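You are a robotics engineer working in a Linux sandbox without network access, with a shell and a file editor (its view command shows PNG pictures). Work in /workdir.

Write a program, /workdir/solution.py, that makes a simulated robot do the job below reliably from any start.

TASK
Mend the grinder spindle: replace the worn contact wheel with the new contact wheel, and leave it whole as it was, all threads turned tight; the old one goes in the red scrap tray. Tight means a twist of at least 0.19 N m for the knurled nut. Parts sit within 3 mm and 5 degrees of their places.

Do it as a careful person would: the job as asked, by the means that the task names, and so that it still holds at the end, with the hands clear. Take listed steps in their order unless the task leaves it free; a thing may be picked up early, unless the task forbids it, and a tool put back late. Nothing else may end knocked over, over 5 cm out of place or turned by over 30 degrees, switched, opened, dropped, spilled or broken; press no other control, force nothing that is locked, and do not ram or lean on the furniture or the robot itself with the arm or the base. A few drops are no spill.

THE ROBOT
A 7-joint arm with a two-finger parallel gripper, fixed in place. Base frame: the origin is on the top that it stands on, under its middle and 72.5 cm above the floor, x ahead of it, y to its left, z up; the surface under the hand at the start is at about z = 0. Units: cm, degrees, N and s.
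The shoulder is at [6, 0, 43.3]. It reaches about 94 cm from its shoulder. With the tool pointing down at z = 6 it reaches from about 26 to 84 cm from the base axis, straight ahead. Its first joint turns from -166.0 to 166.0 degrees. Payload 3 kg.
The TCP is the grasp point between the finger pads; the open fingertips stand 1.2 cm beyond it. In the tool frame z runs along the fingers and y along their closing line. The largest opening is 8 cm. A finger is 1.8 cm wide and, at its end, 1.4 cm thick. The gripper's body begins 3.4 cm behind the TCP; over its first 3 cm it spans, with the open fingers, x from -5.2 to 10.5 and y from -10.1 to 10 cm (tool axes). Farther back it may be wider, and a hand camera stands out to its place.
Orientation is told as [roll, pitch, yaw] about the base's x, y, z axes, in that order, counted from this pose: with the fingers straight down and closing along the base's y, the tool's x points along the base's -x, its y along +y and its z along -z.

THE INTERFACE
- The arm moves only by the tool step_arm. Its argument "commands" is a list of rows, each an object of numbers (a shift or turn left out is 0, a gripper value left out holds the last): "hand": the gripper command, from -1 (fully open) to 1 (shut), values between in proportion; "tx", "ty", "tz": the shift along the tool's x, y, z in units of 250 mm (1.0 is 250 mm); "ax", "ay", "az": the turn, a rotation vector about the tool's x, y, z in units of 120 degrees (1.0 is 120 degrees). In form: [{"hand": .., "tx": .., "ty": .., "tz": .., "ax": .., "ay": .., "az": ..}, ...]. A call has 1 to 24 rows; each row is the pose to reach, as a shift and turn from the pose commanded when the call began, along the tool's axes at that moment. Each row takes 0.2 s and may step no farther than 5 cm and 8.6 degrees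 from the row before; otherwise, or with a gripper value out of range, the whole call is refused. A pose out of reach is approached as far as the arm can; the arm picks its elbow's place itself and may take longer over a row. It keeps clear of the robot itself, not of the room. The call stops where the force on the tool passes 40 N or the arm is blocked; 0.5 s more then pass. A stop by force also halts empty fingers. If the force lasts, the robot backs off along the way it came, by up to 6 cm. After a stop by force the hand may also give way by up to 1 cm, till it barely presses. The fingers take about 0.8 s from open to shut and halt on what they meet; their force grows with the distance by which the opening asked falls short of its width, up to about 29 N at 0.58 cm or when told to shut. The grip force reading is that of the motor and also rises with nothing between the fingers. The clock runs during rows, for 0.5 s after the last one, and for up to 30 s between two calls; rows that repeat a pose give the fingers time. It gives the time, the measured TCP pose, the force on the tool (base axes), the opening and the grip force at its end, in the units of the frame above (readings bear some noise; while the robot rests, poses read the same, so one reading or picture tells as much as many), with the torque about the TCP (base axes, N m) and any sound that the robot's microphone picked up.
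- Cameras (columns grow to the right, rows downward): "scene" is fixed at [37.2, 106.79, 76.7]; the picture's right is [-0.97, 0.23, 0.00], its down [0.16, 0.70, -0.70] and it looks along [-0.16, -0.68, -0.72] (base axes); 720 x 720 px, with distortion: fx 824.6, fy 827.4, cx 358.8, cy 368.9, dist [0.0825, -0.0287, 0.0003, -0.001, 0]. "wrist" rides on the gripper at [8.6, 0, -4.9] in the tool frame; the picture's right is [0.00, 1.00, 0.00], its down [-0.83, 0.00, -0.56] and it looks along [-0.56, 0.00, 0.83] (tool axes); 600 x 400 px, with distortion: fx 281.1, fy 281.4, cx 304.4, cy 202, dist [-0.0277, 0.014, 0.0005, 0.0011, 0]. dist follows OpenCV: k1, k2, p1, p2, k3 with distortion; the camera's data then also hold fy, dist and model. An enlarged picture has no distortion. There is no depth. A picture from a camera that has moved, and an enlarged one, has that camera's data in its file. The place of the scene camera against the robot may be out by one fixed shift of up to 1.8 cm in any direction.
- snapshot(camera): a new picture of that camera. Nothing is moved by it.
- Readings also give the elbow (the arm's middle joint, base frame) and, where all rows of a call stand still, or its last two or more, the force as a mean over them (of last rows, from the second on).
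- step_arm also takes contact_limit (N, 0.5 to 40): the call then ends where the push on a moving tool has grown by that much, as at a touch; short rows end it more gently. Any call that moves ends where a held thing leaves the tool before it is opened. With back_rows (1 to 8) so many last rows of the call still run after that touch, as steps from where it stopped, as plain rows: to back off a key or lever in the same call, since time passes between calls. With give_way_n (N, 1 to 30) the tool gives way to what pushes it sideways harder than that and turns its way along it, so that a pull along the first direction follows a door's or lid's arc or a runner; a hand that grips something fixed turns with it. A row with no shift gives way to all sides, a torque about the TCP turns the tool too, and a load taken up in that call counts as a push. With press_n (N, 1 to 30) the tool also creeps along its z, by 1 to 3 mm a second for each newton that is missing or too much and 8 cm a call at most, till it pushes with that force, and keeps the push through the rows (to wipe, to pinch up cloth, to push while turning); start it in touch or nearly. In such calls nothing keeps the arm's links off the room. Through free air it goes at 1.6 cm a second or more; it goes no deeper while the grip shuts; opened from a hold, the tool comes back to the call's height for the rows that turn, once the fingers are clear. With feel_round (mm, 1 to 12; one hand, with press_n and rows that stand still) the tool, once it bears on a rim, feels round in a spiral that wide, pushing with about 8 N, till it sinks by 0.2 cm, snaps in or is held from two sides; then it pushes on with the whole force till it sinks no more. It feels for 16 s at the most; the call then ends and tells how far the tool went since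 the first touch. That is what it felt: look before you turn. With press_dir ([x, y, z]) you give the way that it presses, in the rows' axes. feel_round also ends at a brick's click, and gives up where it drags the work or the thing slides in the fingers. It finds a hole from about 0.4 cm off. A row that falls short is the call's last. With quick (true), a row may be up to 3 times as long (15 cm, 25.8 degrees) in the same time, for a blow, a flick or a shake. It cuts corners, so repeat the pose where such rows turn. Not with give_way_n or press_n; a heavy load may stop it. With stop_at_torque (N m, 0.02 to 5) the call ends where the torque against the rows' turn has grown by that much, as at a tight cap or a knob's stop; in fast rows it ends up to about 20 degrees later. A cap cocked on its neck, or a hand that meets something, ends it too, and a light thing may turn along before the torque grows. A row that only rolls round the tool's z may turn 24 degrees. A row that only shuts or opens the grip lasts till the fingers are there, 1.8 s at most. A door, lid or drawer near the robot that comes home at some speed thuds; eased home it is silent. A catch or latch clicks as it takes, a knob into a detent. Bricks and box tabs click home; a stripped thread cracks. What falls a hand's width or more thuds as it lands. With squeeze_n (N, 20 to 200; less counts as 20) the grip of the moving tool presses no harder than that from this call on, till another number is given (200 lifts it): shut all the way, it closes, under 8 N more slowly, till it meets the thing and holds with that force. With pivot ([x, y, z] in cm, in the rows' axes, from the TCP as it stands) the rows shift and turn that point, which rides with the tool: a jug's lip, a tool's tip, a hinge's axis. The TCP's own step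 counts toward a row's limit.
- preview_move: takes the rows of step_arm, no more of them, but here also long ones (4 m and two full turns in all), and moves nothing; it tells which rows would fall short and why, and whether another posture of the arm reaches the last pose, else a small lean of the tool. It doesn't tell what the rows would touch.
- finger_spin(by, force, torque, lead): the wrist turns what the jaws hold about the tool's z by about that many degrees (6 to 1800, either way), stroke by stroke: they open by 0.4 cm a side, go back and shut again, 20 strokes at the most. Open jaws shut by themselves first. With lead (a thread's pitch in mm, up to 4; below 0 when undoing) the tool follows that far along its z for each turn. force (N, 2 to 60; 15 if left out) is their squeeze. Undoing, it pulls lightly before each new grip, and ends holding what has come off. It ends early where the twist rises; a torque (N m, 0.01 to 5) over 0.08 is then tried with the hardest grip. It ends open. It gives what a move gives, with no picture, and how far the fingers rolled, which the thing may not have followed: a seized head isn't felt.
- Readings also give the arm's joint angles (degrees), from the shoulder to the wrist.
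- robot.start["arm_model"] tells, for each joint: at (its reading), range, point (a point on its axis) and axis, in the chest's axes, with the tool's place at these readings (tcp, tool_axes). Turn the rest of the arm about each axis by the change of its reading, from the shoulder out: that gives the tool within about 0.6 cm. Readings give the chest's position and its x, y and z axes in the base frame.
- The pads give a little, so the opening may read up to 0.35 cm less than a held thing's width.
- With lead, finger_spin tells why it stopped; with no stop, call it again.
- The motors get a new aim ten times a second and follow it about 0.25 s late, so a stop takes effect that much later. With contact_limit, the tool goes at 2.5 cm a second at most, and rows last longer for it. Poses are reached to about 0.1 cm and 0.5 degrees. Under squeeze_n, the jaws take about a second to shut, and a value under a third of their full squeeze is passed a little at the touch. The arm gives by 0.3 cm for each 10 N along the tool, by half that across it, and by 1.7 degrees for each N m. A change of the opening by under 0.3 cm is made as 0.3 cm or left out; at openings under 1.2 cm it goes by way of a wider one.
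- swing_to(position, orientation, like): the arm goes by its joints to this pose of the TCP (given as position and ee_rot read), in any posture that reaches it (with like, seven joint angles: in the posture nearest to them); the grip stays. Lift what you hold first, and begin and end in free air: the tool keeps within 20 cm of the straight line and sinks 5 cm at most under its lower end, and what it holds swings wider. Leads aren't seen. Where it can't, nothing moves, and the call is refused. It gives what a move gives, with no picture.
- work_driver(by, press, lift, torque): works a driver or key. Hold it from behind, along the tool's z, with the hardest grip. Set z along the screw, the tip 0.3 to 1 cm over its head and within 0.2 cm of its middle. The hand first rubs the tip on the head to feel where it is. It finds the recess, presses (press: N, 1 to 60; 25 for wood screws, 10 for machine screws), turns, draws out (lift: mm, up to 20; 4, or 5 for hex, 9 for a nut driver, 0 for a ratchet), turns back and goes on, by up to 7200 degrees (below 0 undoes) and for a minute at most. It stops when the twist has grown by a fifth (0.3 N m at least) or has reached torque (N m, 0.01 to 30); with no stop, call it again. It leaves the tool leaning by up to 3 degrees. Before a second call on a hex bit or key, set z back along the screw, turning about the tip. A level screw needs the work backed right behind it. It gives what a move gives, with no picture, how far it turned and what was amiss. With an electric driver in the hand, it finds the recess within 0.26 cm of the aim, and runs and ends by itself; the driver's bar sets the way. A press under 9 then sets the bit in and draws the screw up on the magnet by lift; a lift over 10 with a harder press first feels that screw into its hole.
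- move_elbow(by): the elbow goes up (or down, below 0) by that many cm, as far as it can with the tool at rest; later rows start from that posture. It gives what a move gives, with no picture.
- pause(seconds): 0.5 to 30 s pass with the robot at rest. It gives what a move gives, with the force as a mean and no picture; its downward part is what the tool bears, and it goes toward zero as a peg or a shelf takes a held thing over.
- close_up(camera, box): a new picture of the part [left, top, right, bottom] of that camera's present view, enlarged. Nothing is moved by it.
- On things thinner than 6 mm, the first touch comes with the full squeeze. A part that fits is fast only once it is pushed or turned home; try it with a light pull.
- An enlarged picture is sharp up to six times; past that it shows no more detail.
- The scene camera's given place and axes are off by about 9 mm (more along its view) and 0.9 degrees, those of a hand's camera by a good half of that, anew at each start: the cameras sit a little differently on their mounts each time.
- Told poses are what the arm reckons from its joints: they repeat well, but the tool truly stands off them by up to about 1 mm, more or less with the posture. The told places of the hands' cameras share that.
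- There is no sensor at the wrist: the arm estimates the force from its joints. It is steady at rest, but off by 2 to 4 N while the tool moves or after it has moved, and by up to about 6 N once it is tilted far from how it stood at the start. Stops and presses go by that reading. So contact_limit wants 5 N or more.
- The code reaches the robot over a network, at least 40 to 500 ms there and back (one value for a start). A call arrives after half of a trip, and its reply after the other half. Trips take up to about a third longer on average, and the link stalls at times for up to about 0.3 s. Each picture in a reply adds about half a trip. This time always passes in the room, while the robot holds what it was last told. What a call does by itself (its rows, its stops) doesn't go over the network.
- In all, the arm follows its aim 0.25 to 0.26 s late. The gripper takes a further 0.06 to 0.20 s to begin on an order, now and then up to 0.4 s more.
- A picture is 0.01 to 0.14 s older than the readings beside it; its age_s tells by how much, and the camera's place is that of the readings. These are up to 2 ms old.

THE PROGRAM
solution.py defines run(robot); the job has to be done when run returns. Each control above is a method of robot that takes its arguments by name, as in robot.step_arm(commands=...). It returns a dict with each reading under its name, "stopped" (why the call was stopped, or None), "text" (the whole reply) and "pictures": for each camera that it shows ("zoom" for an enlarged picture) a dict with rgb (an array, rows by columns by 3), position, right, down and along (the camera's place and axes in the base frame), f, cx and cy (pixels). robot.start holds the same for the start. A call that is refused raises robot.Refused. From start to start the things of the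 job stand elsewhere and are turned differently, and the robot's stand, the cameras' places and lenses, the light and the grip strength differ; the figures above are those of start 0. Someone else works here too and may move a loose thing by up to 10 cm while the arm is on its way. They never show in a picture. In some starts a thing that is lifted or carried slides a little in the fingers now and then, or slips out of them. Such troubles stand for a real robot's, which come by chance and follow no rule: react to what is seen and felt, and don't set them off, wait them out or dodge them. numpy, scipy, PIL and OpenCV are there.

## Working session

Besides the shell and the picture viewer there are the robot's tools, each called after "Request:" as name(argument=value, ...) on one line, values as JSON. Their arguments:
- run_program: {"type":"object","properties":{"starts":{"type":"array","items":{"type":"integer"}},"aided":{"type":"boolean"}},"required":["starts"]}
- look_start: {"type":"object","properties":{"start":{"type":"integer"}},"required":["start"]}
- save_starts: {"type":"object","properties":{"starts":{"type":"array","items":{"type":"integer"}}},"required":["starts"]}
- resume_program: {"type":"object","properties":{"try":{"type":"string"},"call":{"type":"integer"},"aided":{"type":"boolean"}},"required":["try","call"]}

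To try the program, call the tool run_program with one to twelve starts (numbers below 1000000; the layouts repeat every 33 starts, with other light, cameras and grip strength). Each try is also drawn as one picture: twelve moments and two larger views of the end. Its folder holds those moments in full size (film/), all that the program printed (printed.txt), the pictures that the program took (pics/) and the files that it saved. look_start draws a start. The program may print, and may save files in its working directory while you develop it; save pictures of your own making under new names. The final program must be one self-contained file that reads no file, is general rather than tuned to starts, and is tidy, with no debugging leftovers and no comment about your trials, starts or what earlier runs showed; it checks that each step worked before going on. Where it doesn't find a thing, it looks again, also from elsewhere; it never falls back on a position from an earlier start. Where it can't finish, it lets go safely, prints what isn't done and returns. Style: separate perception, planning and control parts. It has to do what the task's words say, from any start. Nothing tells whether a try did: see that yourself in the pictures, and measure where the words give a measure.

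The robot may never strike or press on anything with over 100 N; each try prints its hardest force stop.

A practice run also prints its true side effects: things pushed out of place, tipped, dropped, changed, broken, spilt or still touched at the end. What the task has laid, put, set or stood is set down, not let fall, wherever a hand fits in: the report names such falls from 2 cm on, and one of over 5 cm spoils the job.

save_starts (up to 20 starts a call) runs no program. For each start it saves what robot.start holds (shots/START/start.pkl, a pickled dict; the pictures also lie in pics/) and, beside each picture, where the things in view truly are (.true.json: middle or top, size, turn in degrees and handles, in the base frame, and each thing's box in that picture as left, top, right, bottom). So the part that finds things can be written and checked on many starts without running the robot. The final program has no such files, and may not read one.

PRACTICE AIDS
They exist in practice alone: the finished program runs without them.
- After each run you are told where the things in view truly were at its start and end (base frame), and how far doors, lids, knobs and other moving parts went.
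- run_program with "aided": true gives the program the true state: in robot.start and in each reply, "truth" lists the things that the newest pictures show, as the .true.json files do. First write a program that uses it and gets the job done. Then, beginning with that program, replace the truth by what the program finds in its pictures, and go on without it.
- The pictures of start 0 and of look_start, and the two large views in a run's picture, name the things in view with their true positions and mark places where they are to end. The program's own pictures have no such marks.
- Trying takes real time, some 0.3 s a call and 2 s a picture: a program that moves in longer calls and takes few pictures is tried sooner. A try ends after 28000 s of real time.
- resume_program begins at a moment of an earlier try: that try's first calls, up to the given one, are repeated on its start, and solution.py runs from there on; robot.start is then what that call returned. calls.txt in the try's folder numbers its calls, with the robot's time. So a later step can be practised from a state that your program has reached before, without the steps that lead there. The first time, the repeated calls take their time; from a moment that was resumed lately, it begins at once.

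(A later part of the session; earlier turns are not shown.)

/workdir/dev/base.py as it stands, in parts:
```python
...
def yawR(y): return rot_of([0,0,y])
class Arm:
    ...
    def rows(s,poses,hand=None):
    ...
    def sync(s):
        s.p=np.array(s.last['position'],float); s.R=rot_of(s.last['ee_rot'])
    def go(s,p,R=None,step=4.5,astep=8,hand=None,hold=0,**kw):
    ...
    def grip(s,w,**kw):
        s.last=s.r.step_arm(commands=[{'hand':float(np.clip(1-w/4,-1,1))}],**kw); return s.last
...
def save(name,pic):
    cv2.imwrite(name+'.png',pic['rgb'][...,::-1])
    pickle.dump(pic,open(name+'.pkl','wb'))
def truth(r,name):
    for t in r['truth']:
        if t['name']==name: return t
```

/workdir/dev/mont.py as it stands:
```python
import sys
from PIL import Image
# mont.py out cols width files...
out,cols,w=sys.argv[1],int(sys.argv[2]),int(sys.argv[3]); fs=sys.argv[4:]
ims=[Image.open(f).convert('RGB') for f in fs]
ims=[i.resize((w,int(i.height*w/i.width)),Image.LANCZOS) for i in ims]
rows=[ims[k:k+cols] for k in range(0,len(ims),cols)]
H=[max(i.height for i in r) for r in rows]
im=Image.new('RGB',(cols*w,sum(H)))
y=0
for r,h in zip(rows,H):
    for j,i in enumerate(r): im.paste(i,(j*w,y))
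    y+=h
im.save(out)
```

View /tmp/a.png

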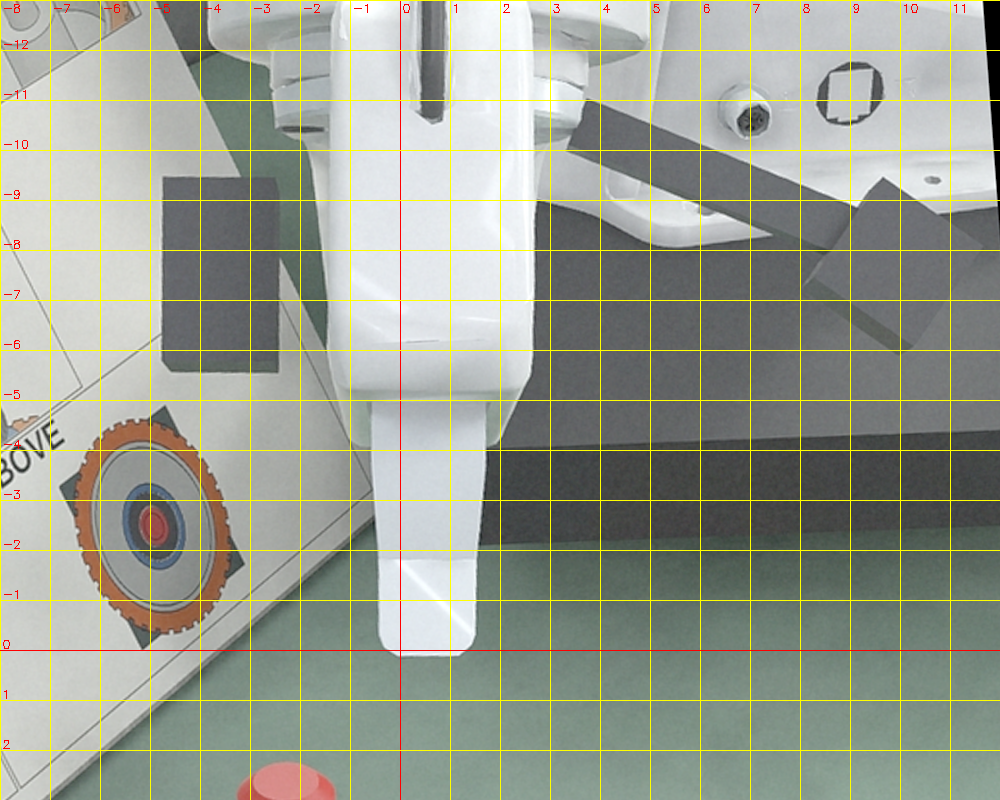

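```bash
cd /workdir; cat >> dev/base.py <<'EOF'
def proj(pic,P):
    d=np.array(P)-pic['position']; z=d@pic['along']
    return np.array([pic['cx']+pic['f']*(d@pic['right'])/z,pic['cy']+pic['f']*(d@pic['down'])/z])
_scene={}
def zoom_at(robot,P,half):
    if 'p' not in _scene: _scene['p']=robot.snapshot(camera='scene')['pictures']['scene']
    u,v=proj(_scene['p'],P)
    return robot.close_up(camera='scene',box=[int(u-half),int(v-half),int(u+half),int(v+half)])['pictures']['zoom']
def wzoom(robot,box): return robot.close_up(camera='wrist',box=box)['pictures']['zoom']
def tiltR(yaw,th):  # camera side raised by th
    return yawR(yaw)@Rot.from_euler('y',th,degrees=True).as_matrix()
def brief(r): return ' | '.join(l for l in r['text'].split('\n') if not l.startswith(('chest','elbow','joints allow')))
EOF
cat dev/base.py > solution.py; cat >> solution.py <<'EOF'
def run(robot):
    a=Arm(robot)
    c=np.array([20.37,43.28])
    yaw=np.degrees(np.arctan2(c[1],c[0]))
    a.go([*c,25],yawR(yaw))
    save('pad',wzoom(robot,[130,260,250,360]))
    a.go([*c,13.4],hold=2)
    r=a.grip(0,squeeze_n=20)
    a.go([*c,16],step=1)
    a.go([6,52,16]); r=a.go([6,52,1.35],hold=1); print(brief(r)); a.grip(6); a.go([6,52,18])
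    a.go([*c,18]); save('stud',wzoom(robot,[225,150,385,280])); a.go([*c,11.3],hold=2)
    r=a.grip(0,squeeze_n=200); print(brief(r))
    save('nutgrip',wzoom(robot,[150,200,450,400]))
    r=robot.finger_spin(by=-360,lead=-1.75,force=30); print(brief(r))
    r=robot.snapshot(camera='wrist'); print(truth(r,'knurled nut'))
    save('n1',zoom_at(robot,[*c,12],40))
    r=robot.finger_spin(by=-720,lead=-1.75,force=15); print(brief(r))
    r=robot.snapshot(camera='wrist'); print(truth(r,'knurled nut'))
    save('n2',zoom_at(robot,[*c,12],40))
EOF
```

```text
(no output)
```

Request:
run_program(starts=[1], aided=true)

```text
start 1: the program ran to its end; ended at 117 s after 21 calls; force stops 0; side effects: none; picture: runs/006_start1/film.png
truly, at the start (base frame, cm): new contact wheel middle [3.4, 36.9, 2.0], turned -129.0 degrees; clamp flange middle [20.4, 43.3, 8.0], turned -135.0 degrees; spacer sleeve middle [20.4, 43.3, 9.3], turned -135.0 degrees; knurled nut middle [20.4, 43.3, 10.9], turned -135.0 degrees; thread cap middle [20.4, 43.3, 13.1], turned -135.0 degrees; worn contact wheel middle [20.4, 43.3, 5.4], turned -135.0 degrees; red scrap tray top [43.7, 62.4, 0.4], turned -135.0 degrees; leaflet middle [35.2, 19.9, 13.3], turned -126.0 degrees
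truly, at the end (base frame, cm): new contact wheel middle [3.4, 36.9, 2.0], turned -129.0 degrees; clamp flange middle [20.4, 43.3, 8.0], turned -135.0 degrees; spacer sleeve middle [20.4, 43.3, 9.3], turned -135.0 degrees; knurled nut middle [20.4, 43.3, 11.4], turned -130.0 degrees; thread cap middle [6.0, 52.0, 1.0], turned -135.0 degrees; worn contact wheel middle [20.4, 43.3, 5.4], turned -135.0 degrees; red scrap tray top [43.7, 62.4, 0.4], turned -135.0 degrees; leaflet middle [35.2, 19.9, 13.3], turned -126.0 degrees; red scrap tray middle [43.7, 62.4, 1.5], turned -135.0 degrees
clock: 11.8 | position: [6.01, 52.02, 1.31] | ee_rot: [0.0, 0.1, 64.9] | contact_force: [0.2, -1.1, 0.4] | wrist_torque: [0.08, 0.02, 0.02] | gripper_width: 2.32 | grip_force: 18.0 | joint angles: [88.9, 47.5, 0.6, 123.2, -2.9, 9.4, 27.3]
clock: 19.3 | position: [20.38, 43.27, 11.29] | ee_rot: [-0.1, 0.1, 64.9] | contact_force: [-0.1, -1.1, 0.7] | mean force: [-0.23, -1.02, 0.79] | wrist_torque: [0.04, -0.11, 0.03] | gripper_width: 4.12 | grip_force: 35.6 | joint angles: [72.3, 26.0, -0.5, 142.8, 0.9, 11.2, 6.1]
clock: 52.2 | position: [20.39, 43.28, 11.43] | ee_rot: [0.0, 0.2, -115.4] | contact_force: [0.3, -0.2, -0.3] | mean force: [0.32, -0.18, -0.4] | wrist_torque: [0.07, -0.09, -0.08] | gripper_width: 6.24 | grip_force: 0.0 | joint angles: [27.7, 33.7, 34.9, 138.3, -56.4, 22.4, -132.6] | fingers rolled: -360.0 | strokes: 4
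{'name': 'knurled nut', 'centre': [20.4, 43.3, 11.0], 'size': [4.2, 4.2, 1.6], 'yaw': -130.0, 'tilt': 0, 'foot_top_z': [10.2, 11.8]}
clock: 116.5 | position: [20.39, 43.35, 11.78] | ee_rot: [-0.2, 0.2, -115.4] | contact_force: [0.6, -1.7, 0.7] | mean force: [0.59, -1.7, 0.66] | wrist_torque: [0.23, -0.02, 0.0] | gripper_width: 6.16 | grip_force: 0.2 | joint angles: [19.8, 37.0, 42.3, 137.6, -62.5, 26.9, -129.2] | fingers rolled: -720.0 | strokes: 5
{'name': 'knurled nut', 'centre': [20.4, 43.3, 11.4], 'size': [4.2, 4.2, 1.6], 'yaw': -130.0, 'tilt': 0, 'foot_top_z': [10.6, 12.2]}
```

```bash
cd /workdir/runs/006_start1; cat calls.txt | tail -9; python3 /workdir/dev/mont.py /tmp/a.png 3 500 pad.png stud.png nutgrip.png n1.png n2.png
```

```text
13 19.3 s step_arm
14 19.5 s close_up
15 52.2 s finger_spin
16 52.3 s snapshot
17 52.5 s snapshot
18 52.7 s close_up
19 116.5 s finger_spin
20 116.6 s snapshot
21 116.8 s close_up
```

View /tmp/a.png

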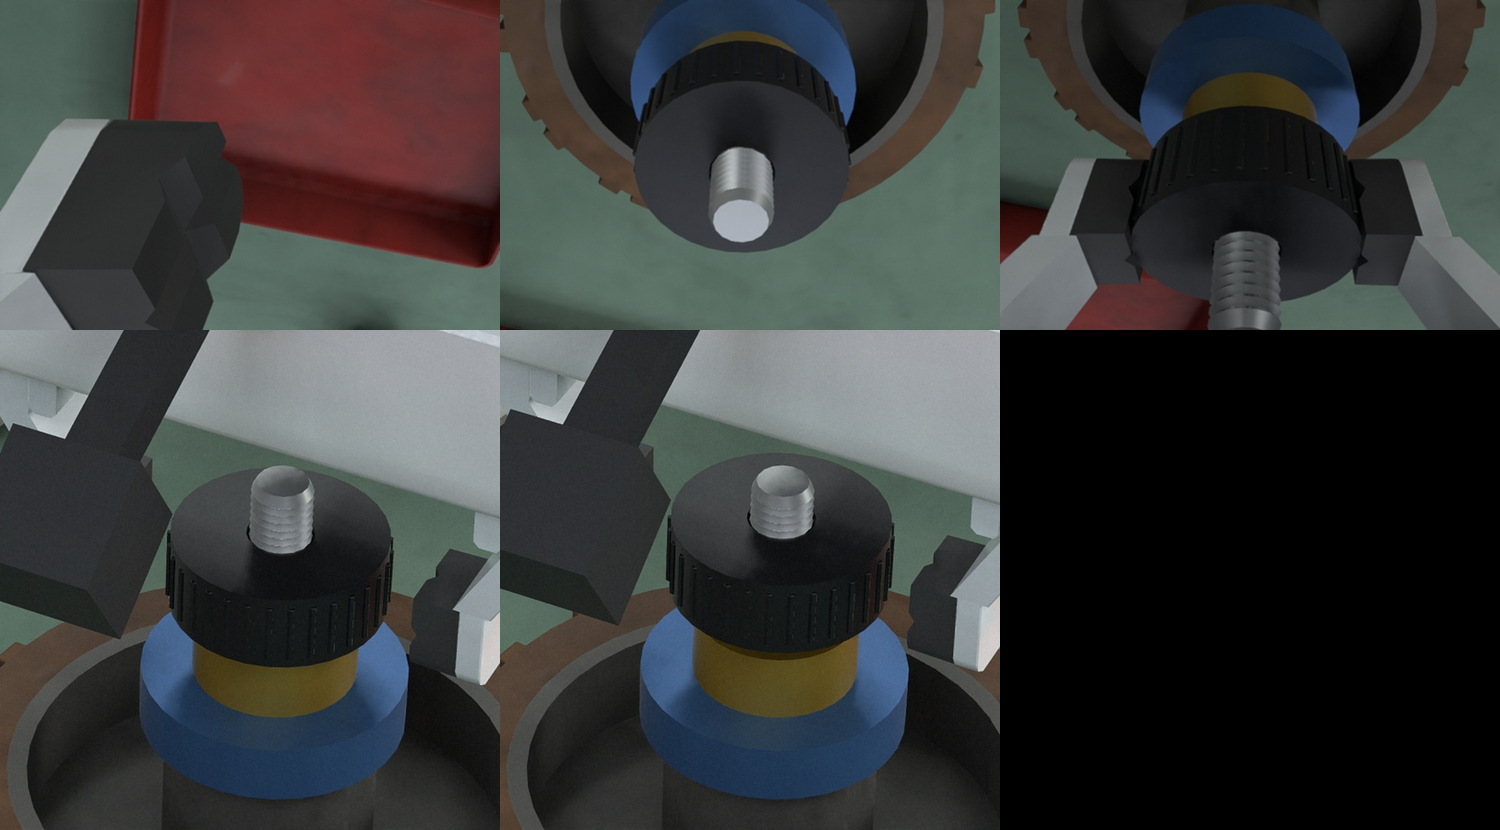

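```bash
cd /workdir; cat dev/base.py > solution.py; cat >> solution.py <<'EOF'
def run(robot):
    a=Arm(robot)
    c=np.array([20.37,43.28])
    for k in range(6):
        r=robot.finger_spin(by=-1440,lead=-1.75,force=15); print(brief(r))
        t=robot.snapshot(camera='wrist'); print(truth(t,'knurled nut'))
        save(f'n{k}',zoom_at(robot,[*c,12],40))
        if r['gripper_width']<4.5: break
EOF
```

```text
(no output)
```

Request:
resume_program(try="006_start1", call=21, aided=true)

```text
start 1: the program ran to its end; ended at 229 s after 7 calls; force stops 0; side effects: spindle nut is still touched; picture: runs/007_start1/film.png
truly, at the start (base frame, cm): new contact wheel middle [3.4, 36.9, 2.0], turned -129.0 degrees; clamp flange middle [20.4, 43.3, 8.0], turned -135.0 degrees; spacer sleeve middle [20.4, 43.3, 9.3], turned -135.0 degrees; knurled nut middle [20.4, 43.3, 10.9], turned -135.0 degrees; thread cap middle [20.4, 43.3, 13.1], turned -135.0 degrees; worn contact wheel middle [20.4, 43.3, 5.4], turned -135.0 degrees; red scrap tray top [43.7, 62.4, 0.4], turned -135.0 degrees; leaflet middle [35.2, 19.9, 13.3], turned -126.0 degrees
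truly, at the end (base frame, cm): new contact wheel middle [3.4, 36.9, 2.0], turned -129.0 degrees; clamp flange middle [20.4, 43.3, 8.0], turned -135.0 degrees; spacer sleeve middle [20.4, 43.3, 9.3], turned -135.0 degrees; knurled nut middle [20.4, 43.3, 12.3], turned 110.0 degrees; thread cap middle [6.0, 52.0, 1.0], turned -135.0 degrees; worn contact wheel middle [20.4, 43.3, 5.4], turned -135.0 degrees; red scrap tray top [43.7, 62.4, 0.4], turned -135.0 degrees; leaflet middle [35.2, 19.9, 13.3], turned -126.0 degrees; red scrap tray middle [43.7, 62.4, 1.5], turned -135.0 degrees
clock: 181.1 | position: [20.38, 43.3, 12.13] | ee_rot: [0.0, -0.5, -55.4] | contact_force: [-0.5, -1.8, 0.8] | mean force: [-0.73, -1.78, 0.59] | wrist_torque: [0.22, -0.1, 0.12] | gripper_width: 6.16 | grip_force: 0.1 | joint angles: [11.0, 42.6, 51.1, 136.7, -69.7, 34.6, -185.4] | fingers rolled: -780.0 | strokes: 5
{'name': 'knurled nut', 'centre': [20.4, 43.3, 11.8], 'size': [4.2, 4.2, 1.6], 'yaw': -70.0, 'tilt': 0, 'foot_top_z': [11.0, 12.6]}
clock: 228.9 | position: [20.38, 43.29, 12.84] | ee_rot: [-0.1, -0.3, -55.4] | contact_force: [0.3, -1.1, -1.8] | wrist_torque: [0.1, -0.08, 0.13] | gripper_width: 4.06 | grip_force: 17.8 | joint angles: [9.9, 41.7, 52.3, 137.3, -68.4, 34.7, -186.2] | fingers rolled: -540.0 | strokes: 4 | stopped: it has come off its thread and is still held
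{'name': 'knurled nut', 'centre': [20.4, 43.3, 12.4], 'size': [4.2, 4.2, 1.6], 'yaw': 110.0, 'tilt': 1, 'foot_top_z': [11.6, 13.2]}
```

```bash
cd /workdir; cat dev/base.py > solution.py; cat >> solution.py <<'EOF'
def T(robot,n):
    t=truth(robot.snapshot(camera='wrist'),n); print('   T',t and (n,t['centre'],t['tilt']))
def run(robot):
    a=Arm(robot)
    c=np.array([20.37,43.28]); yaw=64.8
    r=a.go([*c,17],step=.5,contact_limit=10); print(brief(r)); T(robot,'knurled nut')
    r=robot.swing_to(position=[*c,18],orientation=[0,0,yaw],like=[72,15,0,145,0,20,6]); print(brief(r)); a.last=r; a.sync()
    a.go([11,57,17]); r=a.go([11,57,1.35],hold=1); print(brief(r)); a.grip(7); a.go([11,57,18]); T(robot,'knurled nut')
    a.go([*c,17]); save('s0',wzoom(robot,[200,110,410,290])); save('s1',zoom_at(robot,[*c,12],40))
    a.grip(6)
    a.go([*c,11.5])
    r=a.go([*c,9.9],step=.1,contact_limit=6); print('palm',brief(r))
    r=a.go([*c,r['position'][2]+.25],hold=2); print(brief(r)); z=r['position'][2]
    r=a.grip(0,squeeze_n=25); print(brief(r)); save('s2',wzoom(robot,[150,200,450,400]))
    r=a.go([*c,17],step=.5,contact_limit=10); print(brief(r)); T(robot,'spacer sleeve')
    save('s3',wzoom(robot,[150,200,450,400]))
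    a.go([16,62,17]); r=a.go([16,62,z-8.6+.1],hold=1); print(brief(r)); a.grip(7); a.go([16,62,18]); T(robot,'spacer sleeve')
    a.go([*c,17]); save('s4',zoom_at(robot,[*c,11],40))
    R=tiltR(yaw,45)
    r=a.go([*c,17],R); print(brief(r))
    r=a.go([*c,8.7],step=.5,contact_limit=8,hold=1); print(brief(r))
    save('f0',wzoom(robot,[150,200,450,400]))
    r=a.grip(0,squeeze_n=25); print(brief(r)); save('f1',wzoom(robot,[150,200,450,400])); save('f2',zoom_at(robot,[*c,11],70))
    r=a.go([*c,17],step=.5,contact_limit=10); print(brief(r)); T(robot,'clamp flange')
    save('f3',wzoom(robot,[150,200,450,400]))
EOF
```

```text
(no output)
```

Request:
resume_program(try="007_start1", call=28, aided=true)

```text
start 1: the program ran to its end; ended at 280 s after 37 calls; force stops 1, the hardest at 55 N; side effects: spindle flange is still touched; picture: runs/008_start1/film.png
truly, at the start (base frame, cm): new contact wheel middle [3.4, 36.9, 2.0], turned -129.0 degrees; clamp flange middle [20.4, 43.3, 8.0], turned -135.0 degrees; spacer sleeve middle [20.4, 43.3, 9.3], turned -135.0 degrees; knurled nut middle [20.4, 43.3, 10.9], turned -135.0 degrees; thread cap middle [20.4, 43.3, 13.1], turned -135.0 degrees; worn contact wheel middle [20.4, 43.3, 5.4], turned -135.0 degrees; red scrap tray top [43.7, 62.4, 0.4], turned -135.0 degrees; leaflet middle [35.2, 19.9, 13.3], turned -126.0 degrees
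truly, at the end (base frame, cm): new contact wheel middle [3.4, 36.9, 2.0], turned -129.0 degrees; clamp flange middle [20.4, 43.2, 16.2], turned -135.0 degrees; spacer sleeve middle [16.1, 62.0, 0.7], turned -136.0 degrees; knurled nut middle [11.0, 57.0, 0.8], turned -48.0 degrees; thread cap middle [6.0, 52.0, 1.0], turned -135.0 degrees; worn contact wheel middle [20.4, 43.3, 5.4], turned -135.0 degrees; red scrap tray top [43.7, 62.4, 0.4], turned -135.0 degrees; leaflet middle [35.2, 19.9, 13.3], turned -126.0 degrees; red scrap tray middle [43.7, 62.4, 1.5], turned -135.0 degrees
| position: [20.39, 43.24, 10.22] | ee_rot: [0.7, -0.3, 147.0] | contact_force: [0.1, -1.2, -0.1] | mean force: [0.12, -1.2, 0.06] | wrist_torque: [0.12, -0.07, 0.03] | gripper_width: 6.05 | grip_force: 0.0 | joint angles: [52.9, 29.3, 13.3, 140.5, -28.3, 12.9, -54.7] | stops so far: 1, the hardest at 55 N
clock: 253.4 | position: [20.4, 43.25, 10.22] | ee_rot: [0.7, -0.3, 147.0] | contact_force: [0.1, -1.3, 0.1] | mean force: [0.16, -1.14, 0.12] | wrist_torque: [0.15, -0.08, 0.02] | gripper_width: 3.08 | grip_force: 20.7 | joint angles: [52.9, 29.3, 13.2, 140.5, -28.3, 12.9, -54.7] | stops so far: 1, the hardest at 55 N
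clock: 257.1 | position: [20.39, 43.25, 17.01] | ee_rot: [0.7, -0.3, 146.9] | contact_force: [1.1, -0.2, -1.2] | wrist_torque: [-0.05, 0.13, -0.16] | gripper_width: 3.05 | grip_force: 21.0 | joint angles: [44.2, 17.9, 23.9, 144.3, -19.2, 20.9, -61.8] | stops so far: 1, the hardest at 55 N
   T ('spacer sleeve', [20.4, 43.2, 16.1], 0)
clock: 260.8 | position: [16.09, 62.02, 1.79] | ee_rot: [0.6, -0.3, 147.0] | contact_force: [0.5, -1.8, 1.3] | wrist_torque: [0.35, 0.01, 0.04] | gripper_width: 3.05 | grip_force: 21.0 | joint angles: [65.0, 58.0, 14.9, 98.4, -27.0, 27.7, -49.6] | stops so far: 1, the hardest at 55 N
   T ('spacer sleeve', [16.1, 62.0, 0.7], 0)
clock: 268.6 | position: [20.39, 43.24, 17.0] | ee_rot: [0.0, 44.6, 64.2] | contact_force: [0.9, -0.4, 1.9] | wrist_torque: [0.18, 0.17, -0.2] | gripper_width: 6.97 | grip_force: 0.1 | joint angles: [58.8, 35.6, 11.8, 109.8, -1.9, 79.7, 8.1] | stops so far: 1, the hardest at 55 N
clock: 272.8 | position: [20.42, 43.28, 8.74] | ee_rot: [0.1, 44.6, 64.5] | contact_force: [1.3, -0.9, 0.8] | wrist_torque: [0.11, 0.18, -0.08] | gripper_width: 6.97 | grip_force: 0.1 | joint angles: [60.6, 46.1, 9.7, 106.2, -3.0, 72.7, 7.9] | stops so far: 1, the hardest at 55 N
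clock: 274.6 | position: [20.41, 43.29, 8.76] | ee_rot: [0.1, 44.6, 64.4] | contact_force: [1.3, -0.9, 0.9] | mean force: [1.27, -0.9, 0.91] | wrist_torque: [0.15, 0.15, -0.11] | gripper_width: 5.04 | grip_force: 24.3 | joint angles: [60.6, 46.1, 9.8, 106.2, -3.0, 72.7, 7.9] | stops so far: 1, the hardest at 55 N
clock: 279.1 | position: [20.38, 43.21, 17.0] | ee_rot: [0.2, 44.6, 64.5] | contact_force: [0.9, -0.3, 0.4] | wrist_torque: [0.07, 0.13, -0.07] | gripper_width: 5.04 | grip_force: 23.9 | joint angles: [59.2, 35.5, 11.4, 109.9, -1.7, 79.6, 7.8] | stops so far: 1, the hardest at 55 N
   T ('clamp flange', [20.4, 43.2, 16.2], 0)
```

```bash
cd /workdir/runs; tail -3 007_start1/calls.txt
```

```text
26 228.9 s finger_spin
27 229.0 s snapshot
28 229.2 s close_up
```

```bash
cd /workdir/runs/008_start1; head -8 printed.txt; cat calls.txt | tail -37 | tr '\n' ';'; python3 /workdir/dev/mont.py /tmp/a.png 3 500 s0.png s2.png s3.png f0.png f1.png f3.png s1.png s4.png f2.png
```

```text
clock: 231.7 | position: [20.33, 43.3, 17.13] | ee_rot: [-0.1, -0.3, -55.4] | contact_force: [0.6, -0.1, -1.9] | wrist_torque: [-0.02, 0.09, 0.05] | gripper_width: 4.03 | grip_force: 36.0 | joint angles: [3.3, 36.6, 60.8, 140.1, -60.6, 36.9, -191.1]
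   T ('knurled nut', [20.3, 43.3, 16.7], 1)
clock: 235.8 | position: [17.23, 41.03, 13.2] | ee_rot: [0.8, -0.3, 147.3] | contact_force: [0.8, -1.0, -1.6] | wrist_torque: [0.19, 0.03, 0.07] | gripper_width: 4.03 | grip_force: 36.0 | joint angles: [51.4, 21.7, 17.6, 147.8, -26.4, 13.6, -53.6] | stops so far: 1, the hardest at 55 N | stopped: the force on the tool passed its limit at 55 N (the readings are from after the stop); the commanded pose is now the measured one
clock: 238.9 | position: [11.09, 57.06, 1.47] | ee_rot: [0.7, -0.3, 147.0] | contact_force: [0.6, -1.5, -0.8] | wrist_torque: [0.16, -0.05, 0.02] | gripper_width: 4.03 | grip_force: 35.3 | joint angles: [69.0, 52.9, 12.7, 110.8, -29.4, 19.9, -42.2] | stops so far: 1, the hardest at 55 N
   T ('knurled nut', [11.0, 57.0, 0.8], 0)
palm clock: 249.8 | position: [20.42, 43.27, 9.96] | ee_rot: [0.7, -0.3, 147.0] | contact_force: [0.1, -0.9, 0.6] | wrist_torque: [0.12, -0.05, 0.2] | gripper_width: 6.05 | grip_force: 0.2 | joint angles: [53.2, 29.8, 12.9, 140.4, -28.5, 12.6, -54.6] | stops so far: 1, the hardest at 55 N
clock: 251.0 | position: [20.39, 43.24, 10.22] | ee_rot: [0.7, -0.3, 147.0] | contact_force: [0.1, -1.2, -0.1] | mean force: [0.12, -1.2, 0.06] | wrist_torque: [0.12, -0.07, 0.03] | gripper_width: 6.05 | grip_force: 0.0 | joint angles: [52.9, 29.3, 13.3, 140.5, -28.3, 12.9, -54.7] | stops so far: 1, the hardest at 55 N
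clock: 253.4 | position: [20.4, 43.25, 10.22] | ee_rot: [0.7, -0.3, 147.0] | contact_force: [0.1, -1.3, 0.1] | mean force: [0.16, -1.14, 0.12] | wrist_torque: [0.15, -0.08, 0.02] | gripper_width: 3.08 | grip_force: 20.7 | joint angles: [52.9, 29.3, 13.2, 140.5, -28.3, 12.9, -54.7] | stops so far: 1, the hardest at 55 N
29 231.7 s step_arm;30 231.9 s snapshot;31 235.8 s swing_to;32 237.3 s step_arm;33 238.9 s step_arm;34 240.0 s step_arm;35 241.6 s step_arm;36 241.7 s snapshot;37 243.2 s step_arm;38 243.3 s close_up;39 243.6 s snapshot;40 243.7 s close_up;41 244.9 s step_arm;42 245.9 s step_arm;43 249.8 s step_arm;44 251.0 s step_arm;45 253.4 s step_arm;46 253.6 s close_up;47 257.1 s step_arm;48 257.3 s snapshot;49 257.4 s close_up;50 259.1 s step_arm;51 260.8 s step_arm;52 262.0 s step_arm;53 263.5 s step_arm;54 263.6 s snapshot;55 265.3 s step_arm;56 265.4 s close_up;57 268.6 s step_arm;58 272.8 s step_arm;59 272.9 s close_up;60 274.6 s step_arm;61 274.8 s close_up;62 275.0 s close_up;63 279.1 s step_arm;64 279.2 s snapshot;65 279.4 s close_up;
```

View /tmp/a.png

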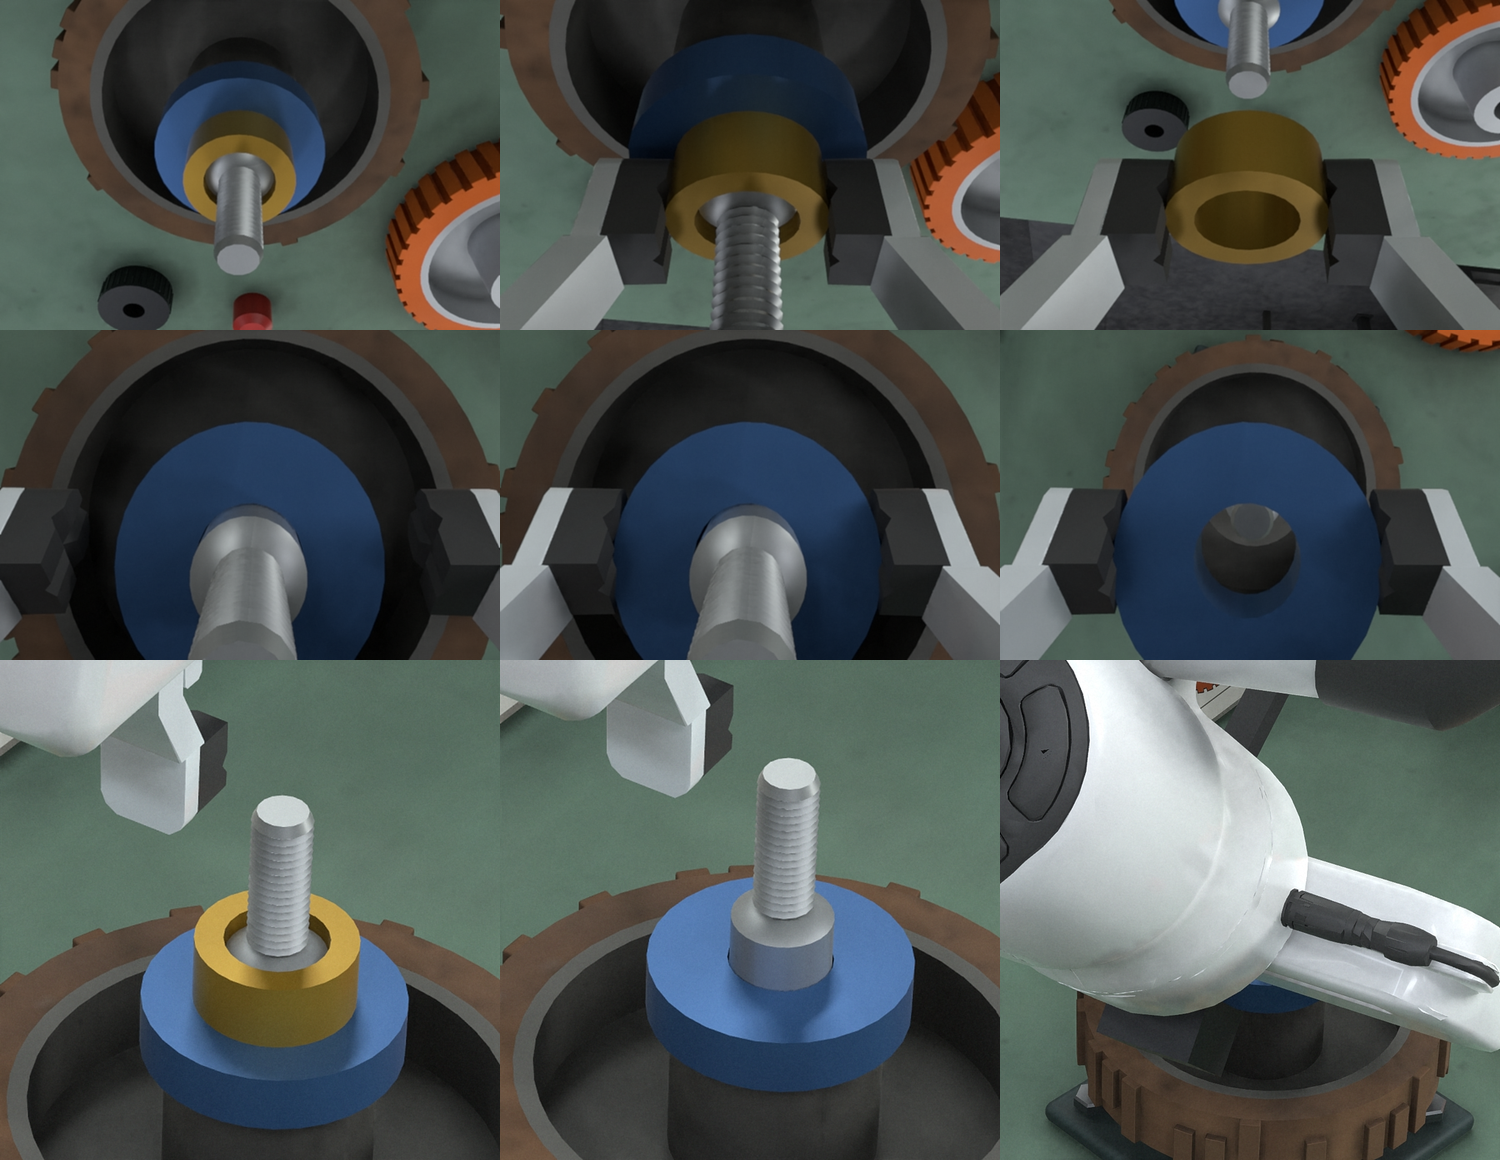

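```bash
cd /workdir; cat dev/base.py > solution.py; cat >> solution.py <<'EOF'
def T(robot,n):
    t=truth(robot.snapshot(camera='wrist'),n); print('   T',t and (n,t['centre'],t['tilt']))
def B(tag,r): print(tag,r['clock'],r['position'],r['ee_rot'],'F',r['contact_force'],'w',r['gripper_width'],r['grip_force'],r['stopped'] or '')
def run(robot):
    a=Arm(robot)
    c=np.array([20.37,43.28]); yaw=64.8; R=tiltR(yaw,45)
    a.go([22,68,17],R); a.go([22,68,3]); r=a.go([22,68,1.0],step=.3,contact_limit=6,hold=1); B('fl',r); a.grip(7.5); a.go([22,68,18]); T(robot,'clamp flange')
    a.go([*c,17]); save('w0',wzoom(robot,[150,150,450,400])); a.grip(6)
    r=a.go([*c,6.7],step=.5,contact_limit=8,hold=1); B('hub',r)
    r=a.grip(0,squeeze_n=200); B('grip',r); save('w1',wzoom(robot,[100,130,500,400]))
    r=a.go([*c,18.5],step=.5,contact_limit=15); B('up',r); T(robot,'worn contact wheel')
    save('w2',wzoom(robot,[100,130,500,400]))
    print(robot.preview_move(commands=a.rows([(np.array([43.7,62.4,18]),R),(np.array([43.7,62.4,4]),R)]))['text'])
    R2=tiltR(yaw+70,45)
    print(robot.preview_move(commands=a.rows([(np.array([43.7,62.4,18]),R2),(np.array([43.7,62.4,4]),R2)]))['text'])
    r=a.go([43.7,62.4,18.5],R2,step=2,astep=5); B('tray',r); T(robot,'worn contact wheel'); print(r['joint angles'])
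    r=a.go([43.7,62.4,5.5],step=2); B('tray',r)
    r=a.go([43.7,62.4,3.2],step=.3,contact_limit=7); B('tray',r); save('w3',zoom_at(robot,[43.7,62.4,8],150))
    a.grip(6); r=a.go([43.7,62.4,20]); T(robot,'worn contact wheel')
    r=a.go([*c,20],R); save('b0',zoom_at(robot,[*c,7],65)); save('b1',wzoom(robot,[200,200,400,400]))
    n=np.array([3.4,36.9]); R3=tiltR(100,45)
    r=a.go([*n,20],R3);  r=a.go([*n,9]); save('n0',wzoom(robot,[100,130,500,400]))
    r=a.go([*n,3.3],step=.5,contact_limit=8,hold=1); B('hub',r)
    r=a.grip(0,squeeze_n=200); B('grip',r); save('n1',wzoom(robot,[100,130,500,400]))
    r=a.go([*n,18.5],step=2); B('up',r); T(robot,'new contact wheel')
    r=a.go([*c,18.5],R,step=2,astep=5); B('over',r); T(robot,'new contact wheel'); save('n2',wzoom(robot,[100,130,500,400]))
    r=a.go([*c,6.2],step=.4,contact_limit=8); B('on',r); T(robot,'new contact wheel')
    a.grip(6); a.go([*c,18]); T(robot,'new contact wheel')
EOF
```

```text
(no output)
```

Request:
resume_program(try="008_start1", call=65, aided=true)

```text
start 1: the program ran to its end; ended at 344 s after 48 calls; force stops 3, the hardest at 55 N; side effects: none; picture: runs/009_start1/film.png
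truly, at the start (base frame, cm): new contact wheel middle [3.4, 36.9, 2.0], turned -129.0 degrees; clamp flange middle [20.4, 43.3, 8.0], turned -135.0 degrees; spacer sleeve middle [20.4, 43.3, 9.3], turned -135.0 degrees; knurled nut middle [20.4, 43.3, 10.9], turned -135.0 degrees; thread cap middle [20.4, 43.3, 13.1], turned -135.0 degrees; worn contact wheel middle [20.4, 43.3, 5.4], turned -135.0 degrees; red scrap tray top [43.7, 62.4, 0.4], turned -135.0 degrees; leaflet middle [35.2, 19.9, 13.3], turned -126.0 degrees
truly, at the end (base frame, cm): new contact wheel middle [3.4, 36.9, 2.0], turned -129.0 degrees; clamp flange middle [20.4, 43.3, 8.0], turned -135.0 degrees; spacer sleeve middle [20.4, 43.3, 9.3], turned -138.0 degrees; knurled nut middle [11.1, 57.1, 0.8], turned -48.0 degrees; thread cap middle [6.0, 52.0, 1.0], turned -135.0 degrees; worn contact wheel middle [20.4, 43.3, 5.4], turned -135.0 degrees; red scrap tray top [43.7, 62.4, 0.4], turned -135.0 degrees; leaflet middle [35.2, 19.9, 13.3], turned -126.0 degrees
fl 283.8 [22.25, 61.16, 14.2] [0.1, 45.0, 64.8] F [-0.1, 0.3, 0.8] w 0.0 28.1 
   T ('clamp flange', [20.4, 43.3, 8.0], 0)
hub 297.2 [20.71, 36.63, 19.84] [0.2, 44.9, 64.9] F [1.3, -0.9, 1.6] w 5.88 0.1 
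grip 298.6 [20.71, 36.63, 19.84] [0.2, 44.9, 64.9] F [1.4, -0.9, 1.5] w 0.0 23.9 
up 304.9 [20.7, 36.65, 31.64] [0.2, 44.9, 64.9] F [0.8, -0.5, 0.9] w 0.0 24.1 
   T ('worn contact wheel', [20.4, 43.3, 5.4], 0)
would fall short: row 1, 2 (row 1: the arm is stretched; short by 4.5 cm and 0.0 degrees; no clear posture reaches the last pose from here; it does with the tool turned by [27.0, -13.0, 0.0] degrees about the base axes)
every row is in reach
tray 309.3 [44.0, 55.79, 31.63] [0.1, 44.9, 135.0] F [1.7, -1.6, 0.0] w 0.0 24.3 
   T ('worn contact wheel', [20.4, 43.3, 5.4], 0)
[60.3, 40.0, 8.8, 80.5, -46.3, 84.8, -51.8]
tray 311.6 [44.01, 55.79, 18.66] [-0.1, 44.9, 134.8] F [1.7, -1.0, 0.7] w 0.0 24.2 
tray 313.8 [43.99, 55.77, 16.36] [-0.1, 44.9, 134.8] F [1.4, -1.1, 1.4] w 0.0 24.6 
   T ('worn contact wheel', [20.4, 43.3, 5.4], 0)
hub 326.6 [3.76, 30.22, 16.4] [-0.4, 44.9, 99.7] F [1.0, -0.8, 1.5] w 5.96 0.1 
grip 327.8 [3.76, 30.22, 16.4] [-0.3, 44.8, 99.7] F [1.0, -0.9, 1.5] w 0.0 25.2 
up 330.2 [3.74, 30.23, 31.68] [-0.3, 44.7, 99.7] F [2.2, -0.6, 1.7] w 0.0 26.0 
   T ('new contact wheel', [3.4, 36.9, 2.0], 0)
over 333.2 [20.71, 36.6, 31.65] [0.1, 44.8, 65.1] F [-0.4, -0.8, 1.6] w 0.0 25.5 
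   T ('new contact wheel', [3.4, 36.9, 2.0], 0)
on 341.1 [20.64, 36.65, 19.28] [0.1, 44.9, 65.0] F [0.4, -0.2, 1.1] w 0.0 25.8 
   T ('new contact wheel', [3.4, 36.9, 2.0], 0)
   T ('new contact wheel', [3.4, 36.9, 2.0], 0)
```

```bash
cd /workdir/runs/009*; cat printed.txt | cut -c1-260;  python3 /workdir/dev/mont.py /tmp/a.png 3 500 w0.png w1.png w2.png n0.png n1.png n2.png w3.png b0.png b1.png
```

```text
fl 283.8 [22.25, 61.16, 14.2] [0.1, 45.0, 64.8] F [-0.1, 0.3, 0.8] w 0.0 28.1 
   T ('clamp flange', [20.4, 43.3, 8.0], 0)
hub 297.2 [20.71, 36.63, 19.84] [0.2, 44.9, 64.9] F [1.3, -0.9, 1.6] w 5.88 0.1 
grip 298.6 [20.71, 36.63, 19.84] [0.2, 44.9, 64.9] F [1.4, -0.9, 1.5] w 0.0 23.9 
up 304.9 [20.7, 36.65, 31.64] [0.2, 44.9, 64.9] F [0.8, -0.5, 0.9] w 0.0 24.1 
   T ('worn contact wheel', [20.4, 43.3, 5.4], 0)
would fall short: row 1, 2 (row 1: the arm is stretched; short by 4.5 cm and 0.0 degrees; no clear posture reaches the last pose from here; it does with the tool turned by [27.0, -13.0, 0.0] degrees about the base axes)
every row is in reach
tray 309.3 [44.0, 55.79, 31.63] [0.1, 44.9, 135.0] F [1.7, -1.6, 0.0] w 0.0 24.3 
   T ('worn contact wheel', [20.4, 43.3, 5.4], 0)
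[60.3, 40.0, 8.8, 80.5, -46.3, 84.8, -51.8]
tray 311.6 [44.01, 55.79, 18.66] [-0.1, 44.9, 134.8] F [1.7, -1.0, 0.7] w 0.0 24.2 
tray 313.8 [43.99, 55.77, 16.36] [-0.1, 44.9, 134.8] F [1.4, -1.1, 1.4] w 0.0 24.6 
   T ('worn contact wheel', [20.4, 43.3, 5.4], 0)
hub 326.6 [3.76, 30.22, 16.4] [-0.4, 44.9, 99.7] F [1.0, -0.8, 1.5] w 5.96 0.1 
grip 327.8 [3.76, 30.22, 16.4] [-0.3, 44.8, 99.7] F [1.0, -0.9, 1.5] w 0.0 25.2 
up 330.2 [3.74, 30.23, 31.68] [-0.3, 44.7, 99.7] F [2.2, -0.6, 1.7] w 0.0 26.0 
   T ('new contact wheel', [3.4, 36.9, 2.0], 0)
over 333.2 [20.71, 36.6, 31.65] [0.1, 44.8, 65.1] F [-0.4, -0.8, 1.6] w 0.0 25.5 
   T ('new contact wheel', [3.4, 36.9, 2.0], 0)
on 341.1 [20.64, 36.65, 19.28] [0.1, 44.9, 65.0] F [0.4, -0.2, 1.1] w 0.0 25.8 
   T ('new contact wheel', [3.4, 36.9, 2.0], 0)
   T ('new contact wheel', [3.4, 36.9, 2.0], 0)
```

View /tmp/a.png

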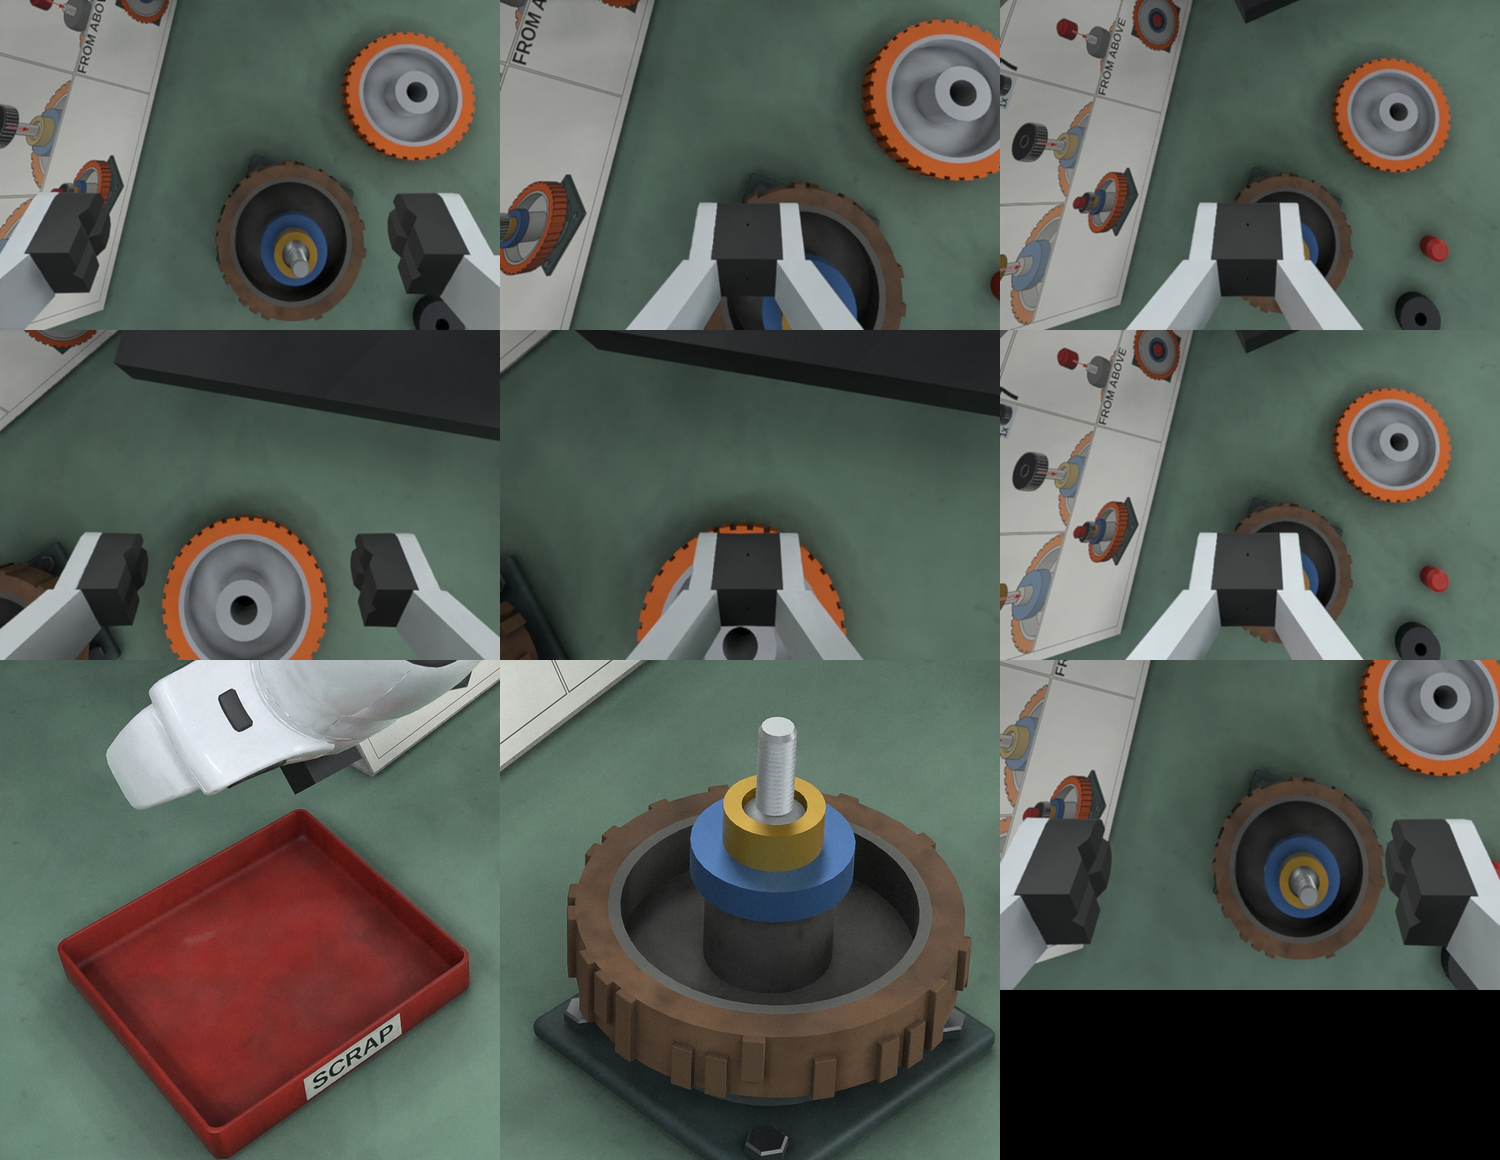

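```bash
cd /workdir; cat >> dev/base.py <<'EOF'
def T(robot,n):
    t=truth(robot.snapshot(camera='wrist'),n); print('   T',t and (n,t['centre'],t['tilt'],t['yaw']))
def B(tag,r): print(tag,r['clock'],r['position'],r['ee_rot'],'F',r['contact_force'],'w',r['gripper_width'],r['grip_force'],r['stopped'] or '')
EOF
cat dev/base.py > solution.py; cat >> solution.py <<'EOF'
def run(robot):
    a=Arm(robot); a.last=robot.pause(seconds=.5); a.sync(); B('start',a.last)
    c=np.array([20.37,43.28]); yaw=64.8; R=tiltR(yaw,45)
    r=a.go([*c,17],step=.5,contact_limit=10); T(robot,'knurled nut')
    r=a.go([11,57,17],yawR(yaw)); print(r['joint angles'])
    r=a.go([11,57,1.35],hold=1); B('nut',r); a.grip(7); a.go([11,57,18]); T(robot,'knurled nut')
    a.go([*c,17]); a.grip(6)
    r=a.go([*c,10.2],step=2,hold=1); z=r['position'][2]
    r=a.grip(0,squeeze_n=25); B('sl',r)
    r=a.go([*c,17],step=1); T(robot,'spacer sleeve')
    a.go([16,62,17]); r=a.go([16,62,z-8.6+.05],hold=1); a.grip(7); a.go([16,62,18]); T(robot,'spacer sleeve')
    r=a.go([*c,17],R); r=a.go([*c,8.95],step=2,hold=1)
    r=a.grip(0,squeeze_n=25); B('fl',r)
    r=a.go([*c,17],step=1); T(robot,'clamp flange')
    a.go([9,45,17],R); a.go([-2,52,17],R); a.go([-2,52,3]); r=a.go([-2,52,1.0],step=.3,contact_limit=6,hold=1); B('fl',r); a.grip(7.5); a.go([-2,52,18]); T(robot,'clamp flange')
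    a.go([*c,17]); save('w0',wzoom(robot,[150,150,450,400])); a.grip(6)
    r=a.go([*c,6.7],step=.5,contact_limit=8,hold=1); B('hub',r)
    r=a.grip(0,squeeze_n=200); B('grip',r); save('w1',wzoom(robot,[100,130,500,400]))
    r=a.go([*c,18.5],step=.5,contact_limit=15); B('up',r); T(robot,'worn contact wheel')
    save('w2',wzoom(robot,[100,130,500,400]))
    R2=tiltR(yaw+70,45)
    r=a.go([43.7,62.4,18.5],R2,step=2,astep=5); B('tray',r); T(robot,'worn contact wheel'); print(r['joint angles'])
    r=a.go([43.7,62.4,5.5],step=2); B('tray',r)
    r=a.go([43.7,62.4,3.2],step=.3,contact_limit=7); B('tray',r); save('w3',zoom_at(robot,[43.7,62.4,8],150))
    a.grip(6); r=a.go([43.7,62.4,20]); T(robot,'worn contact wheel')
    r=a.go([*c,20],R);  save('b1',wzoom(robot,[200,200,400,400]))
    n=np.array([3.4,36.9]); R3=tiltR(100,45)
    r=a.go([*n,20],R3);  r=a.go([*n,9]); save('n0',wzoom(robot,[100,130,500,400])); save('b0',zoom_at(robot,[*c,7],65));
    r=a.go([*n,3.3],step=.5,contact_limit=8,hold=1); B('hub',r)
    r=a.grip(0,squeeze_n=200); B('grip',r); save('n1',wzoom(robot,[100,130,500,400]))
    r=a.go([*n,18.5],step=2); B('up',r); T(robot,'new contact wheel')
    r=a.go([*c,18.5],R,step=2,astep=5); B('over',r); T(robot,'new contact wheel'); save('n2',wzoom(robot,[100,130,500,400]))
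    r=a.go([*c,6.2],step=.4,contact_limit=8); B('on',r); T(robot,'new contact wheel')
    a.grip(6); a.go([*c,18]); T(robot,'new contact wheel')
EOF
```

```text
(no output)
```

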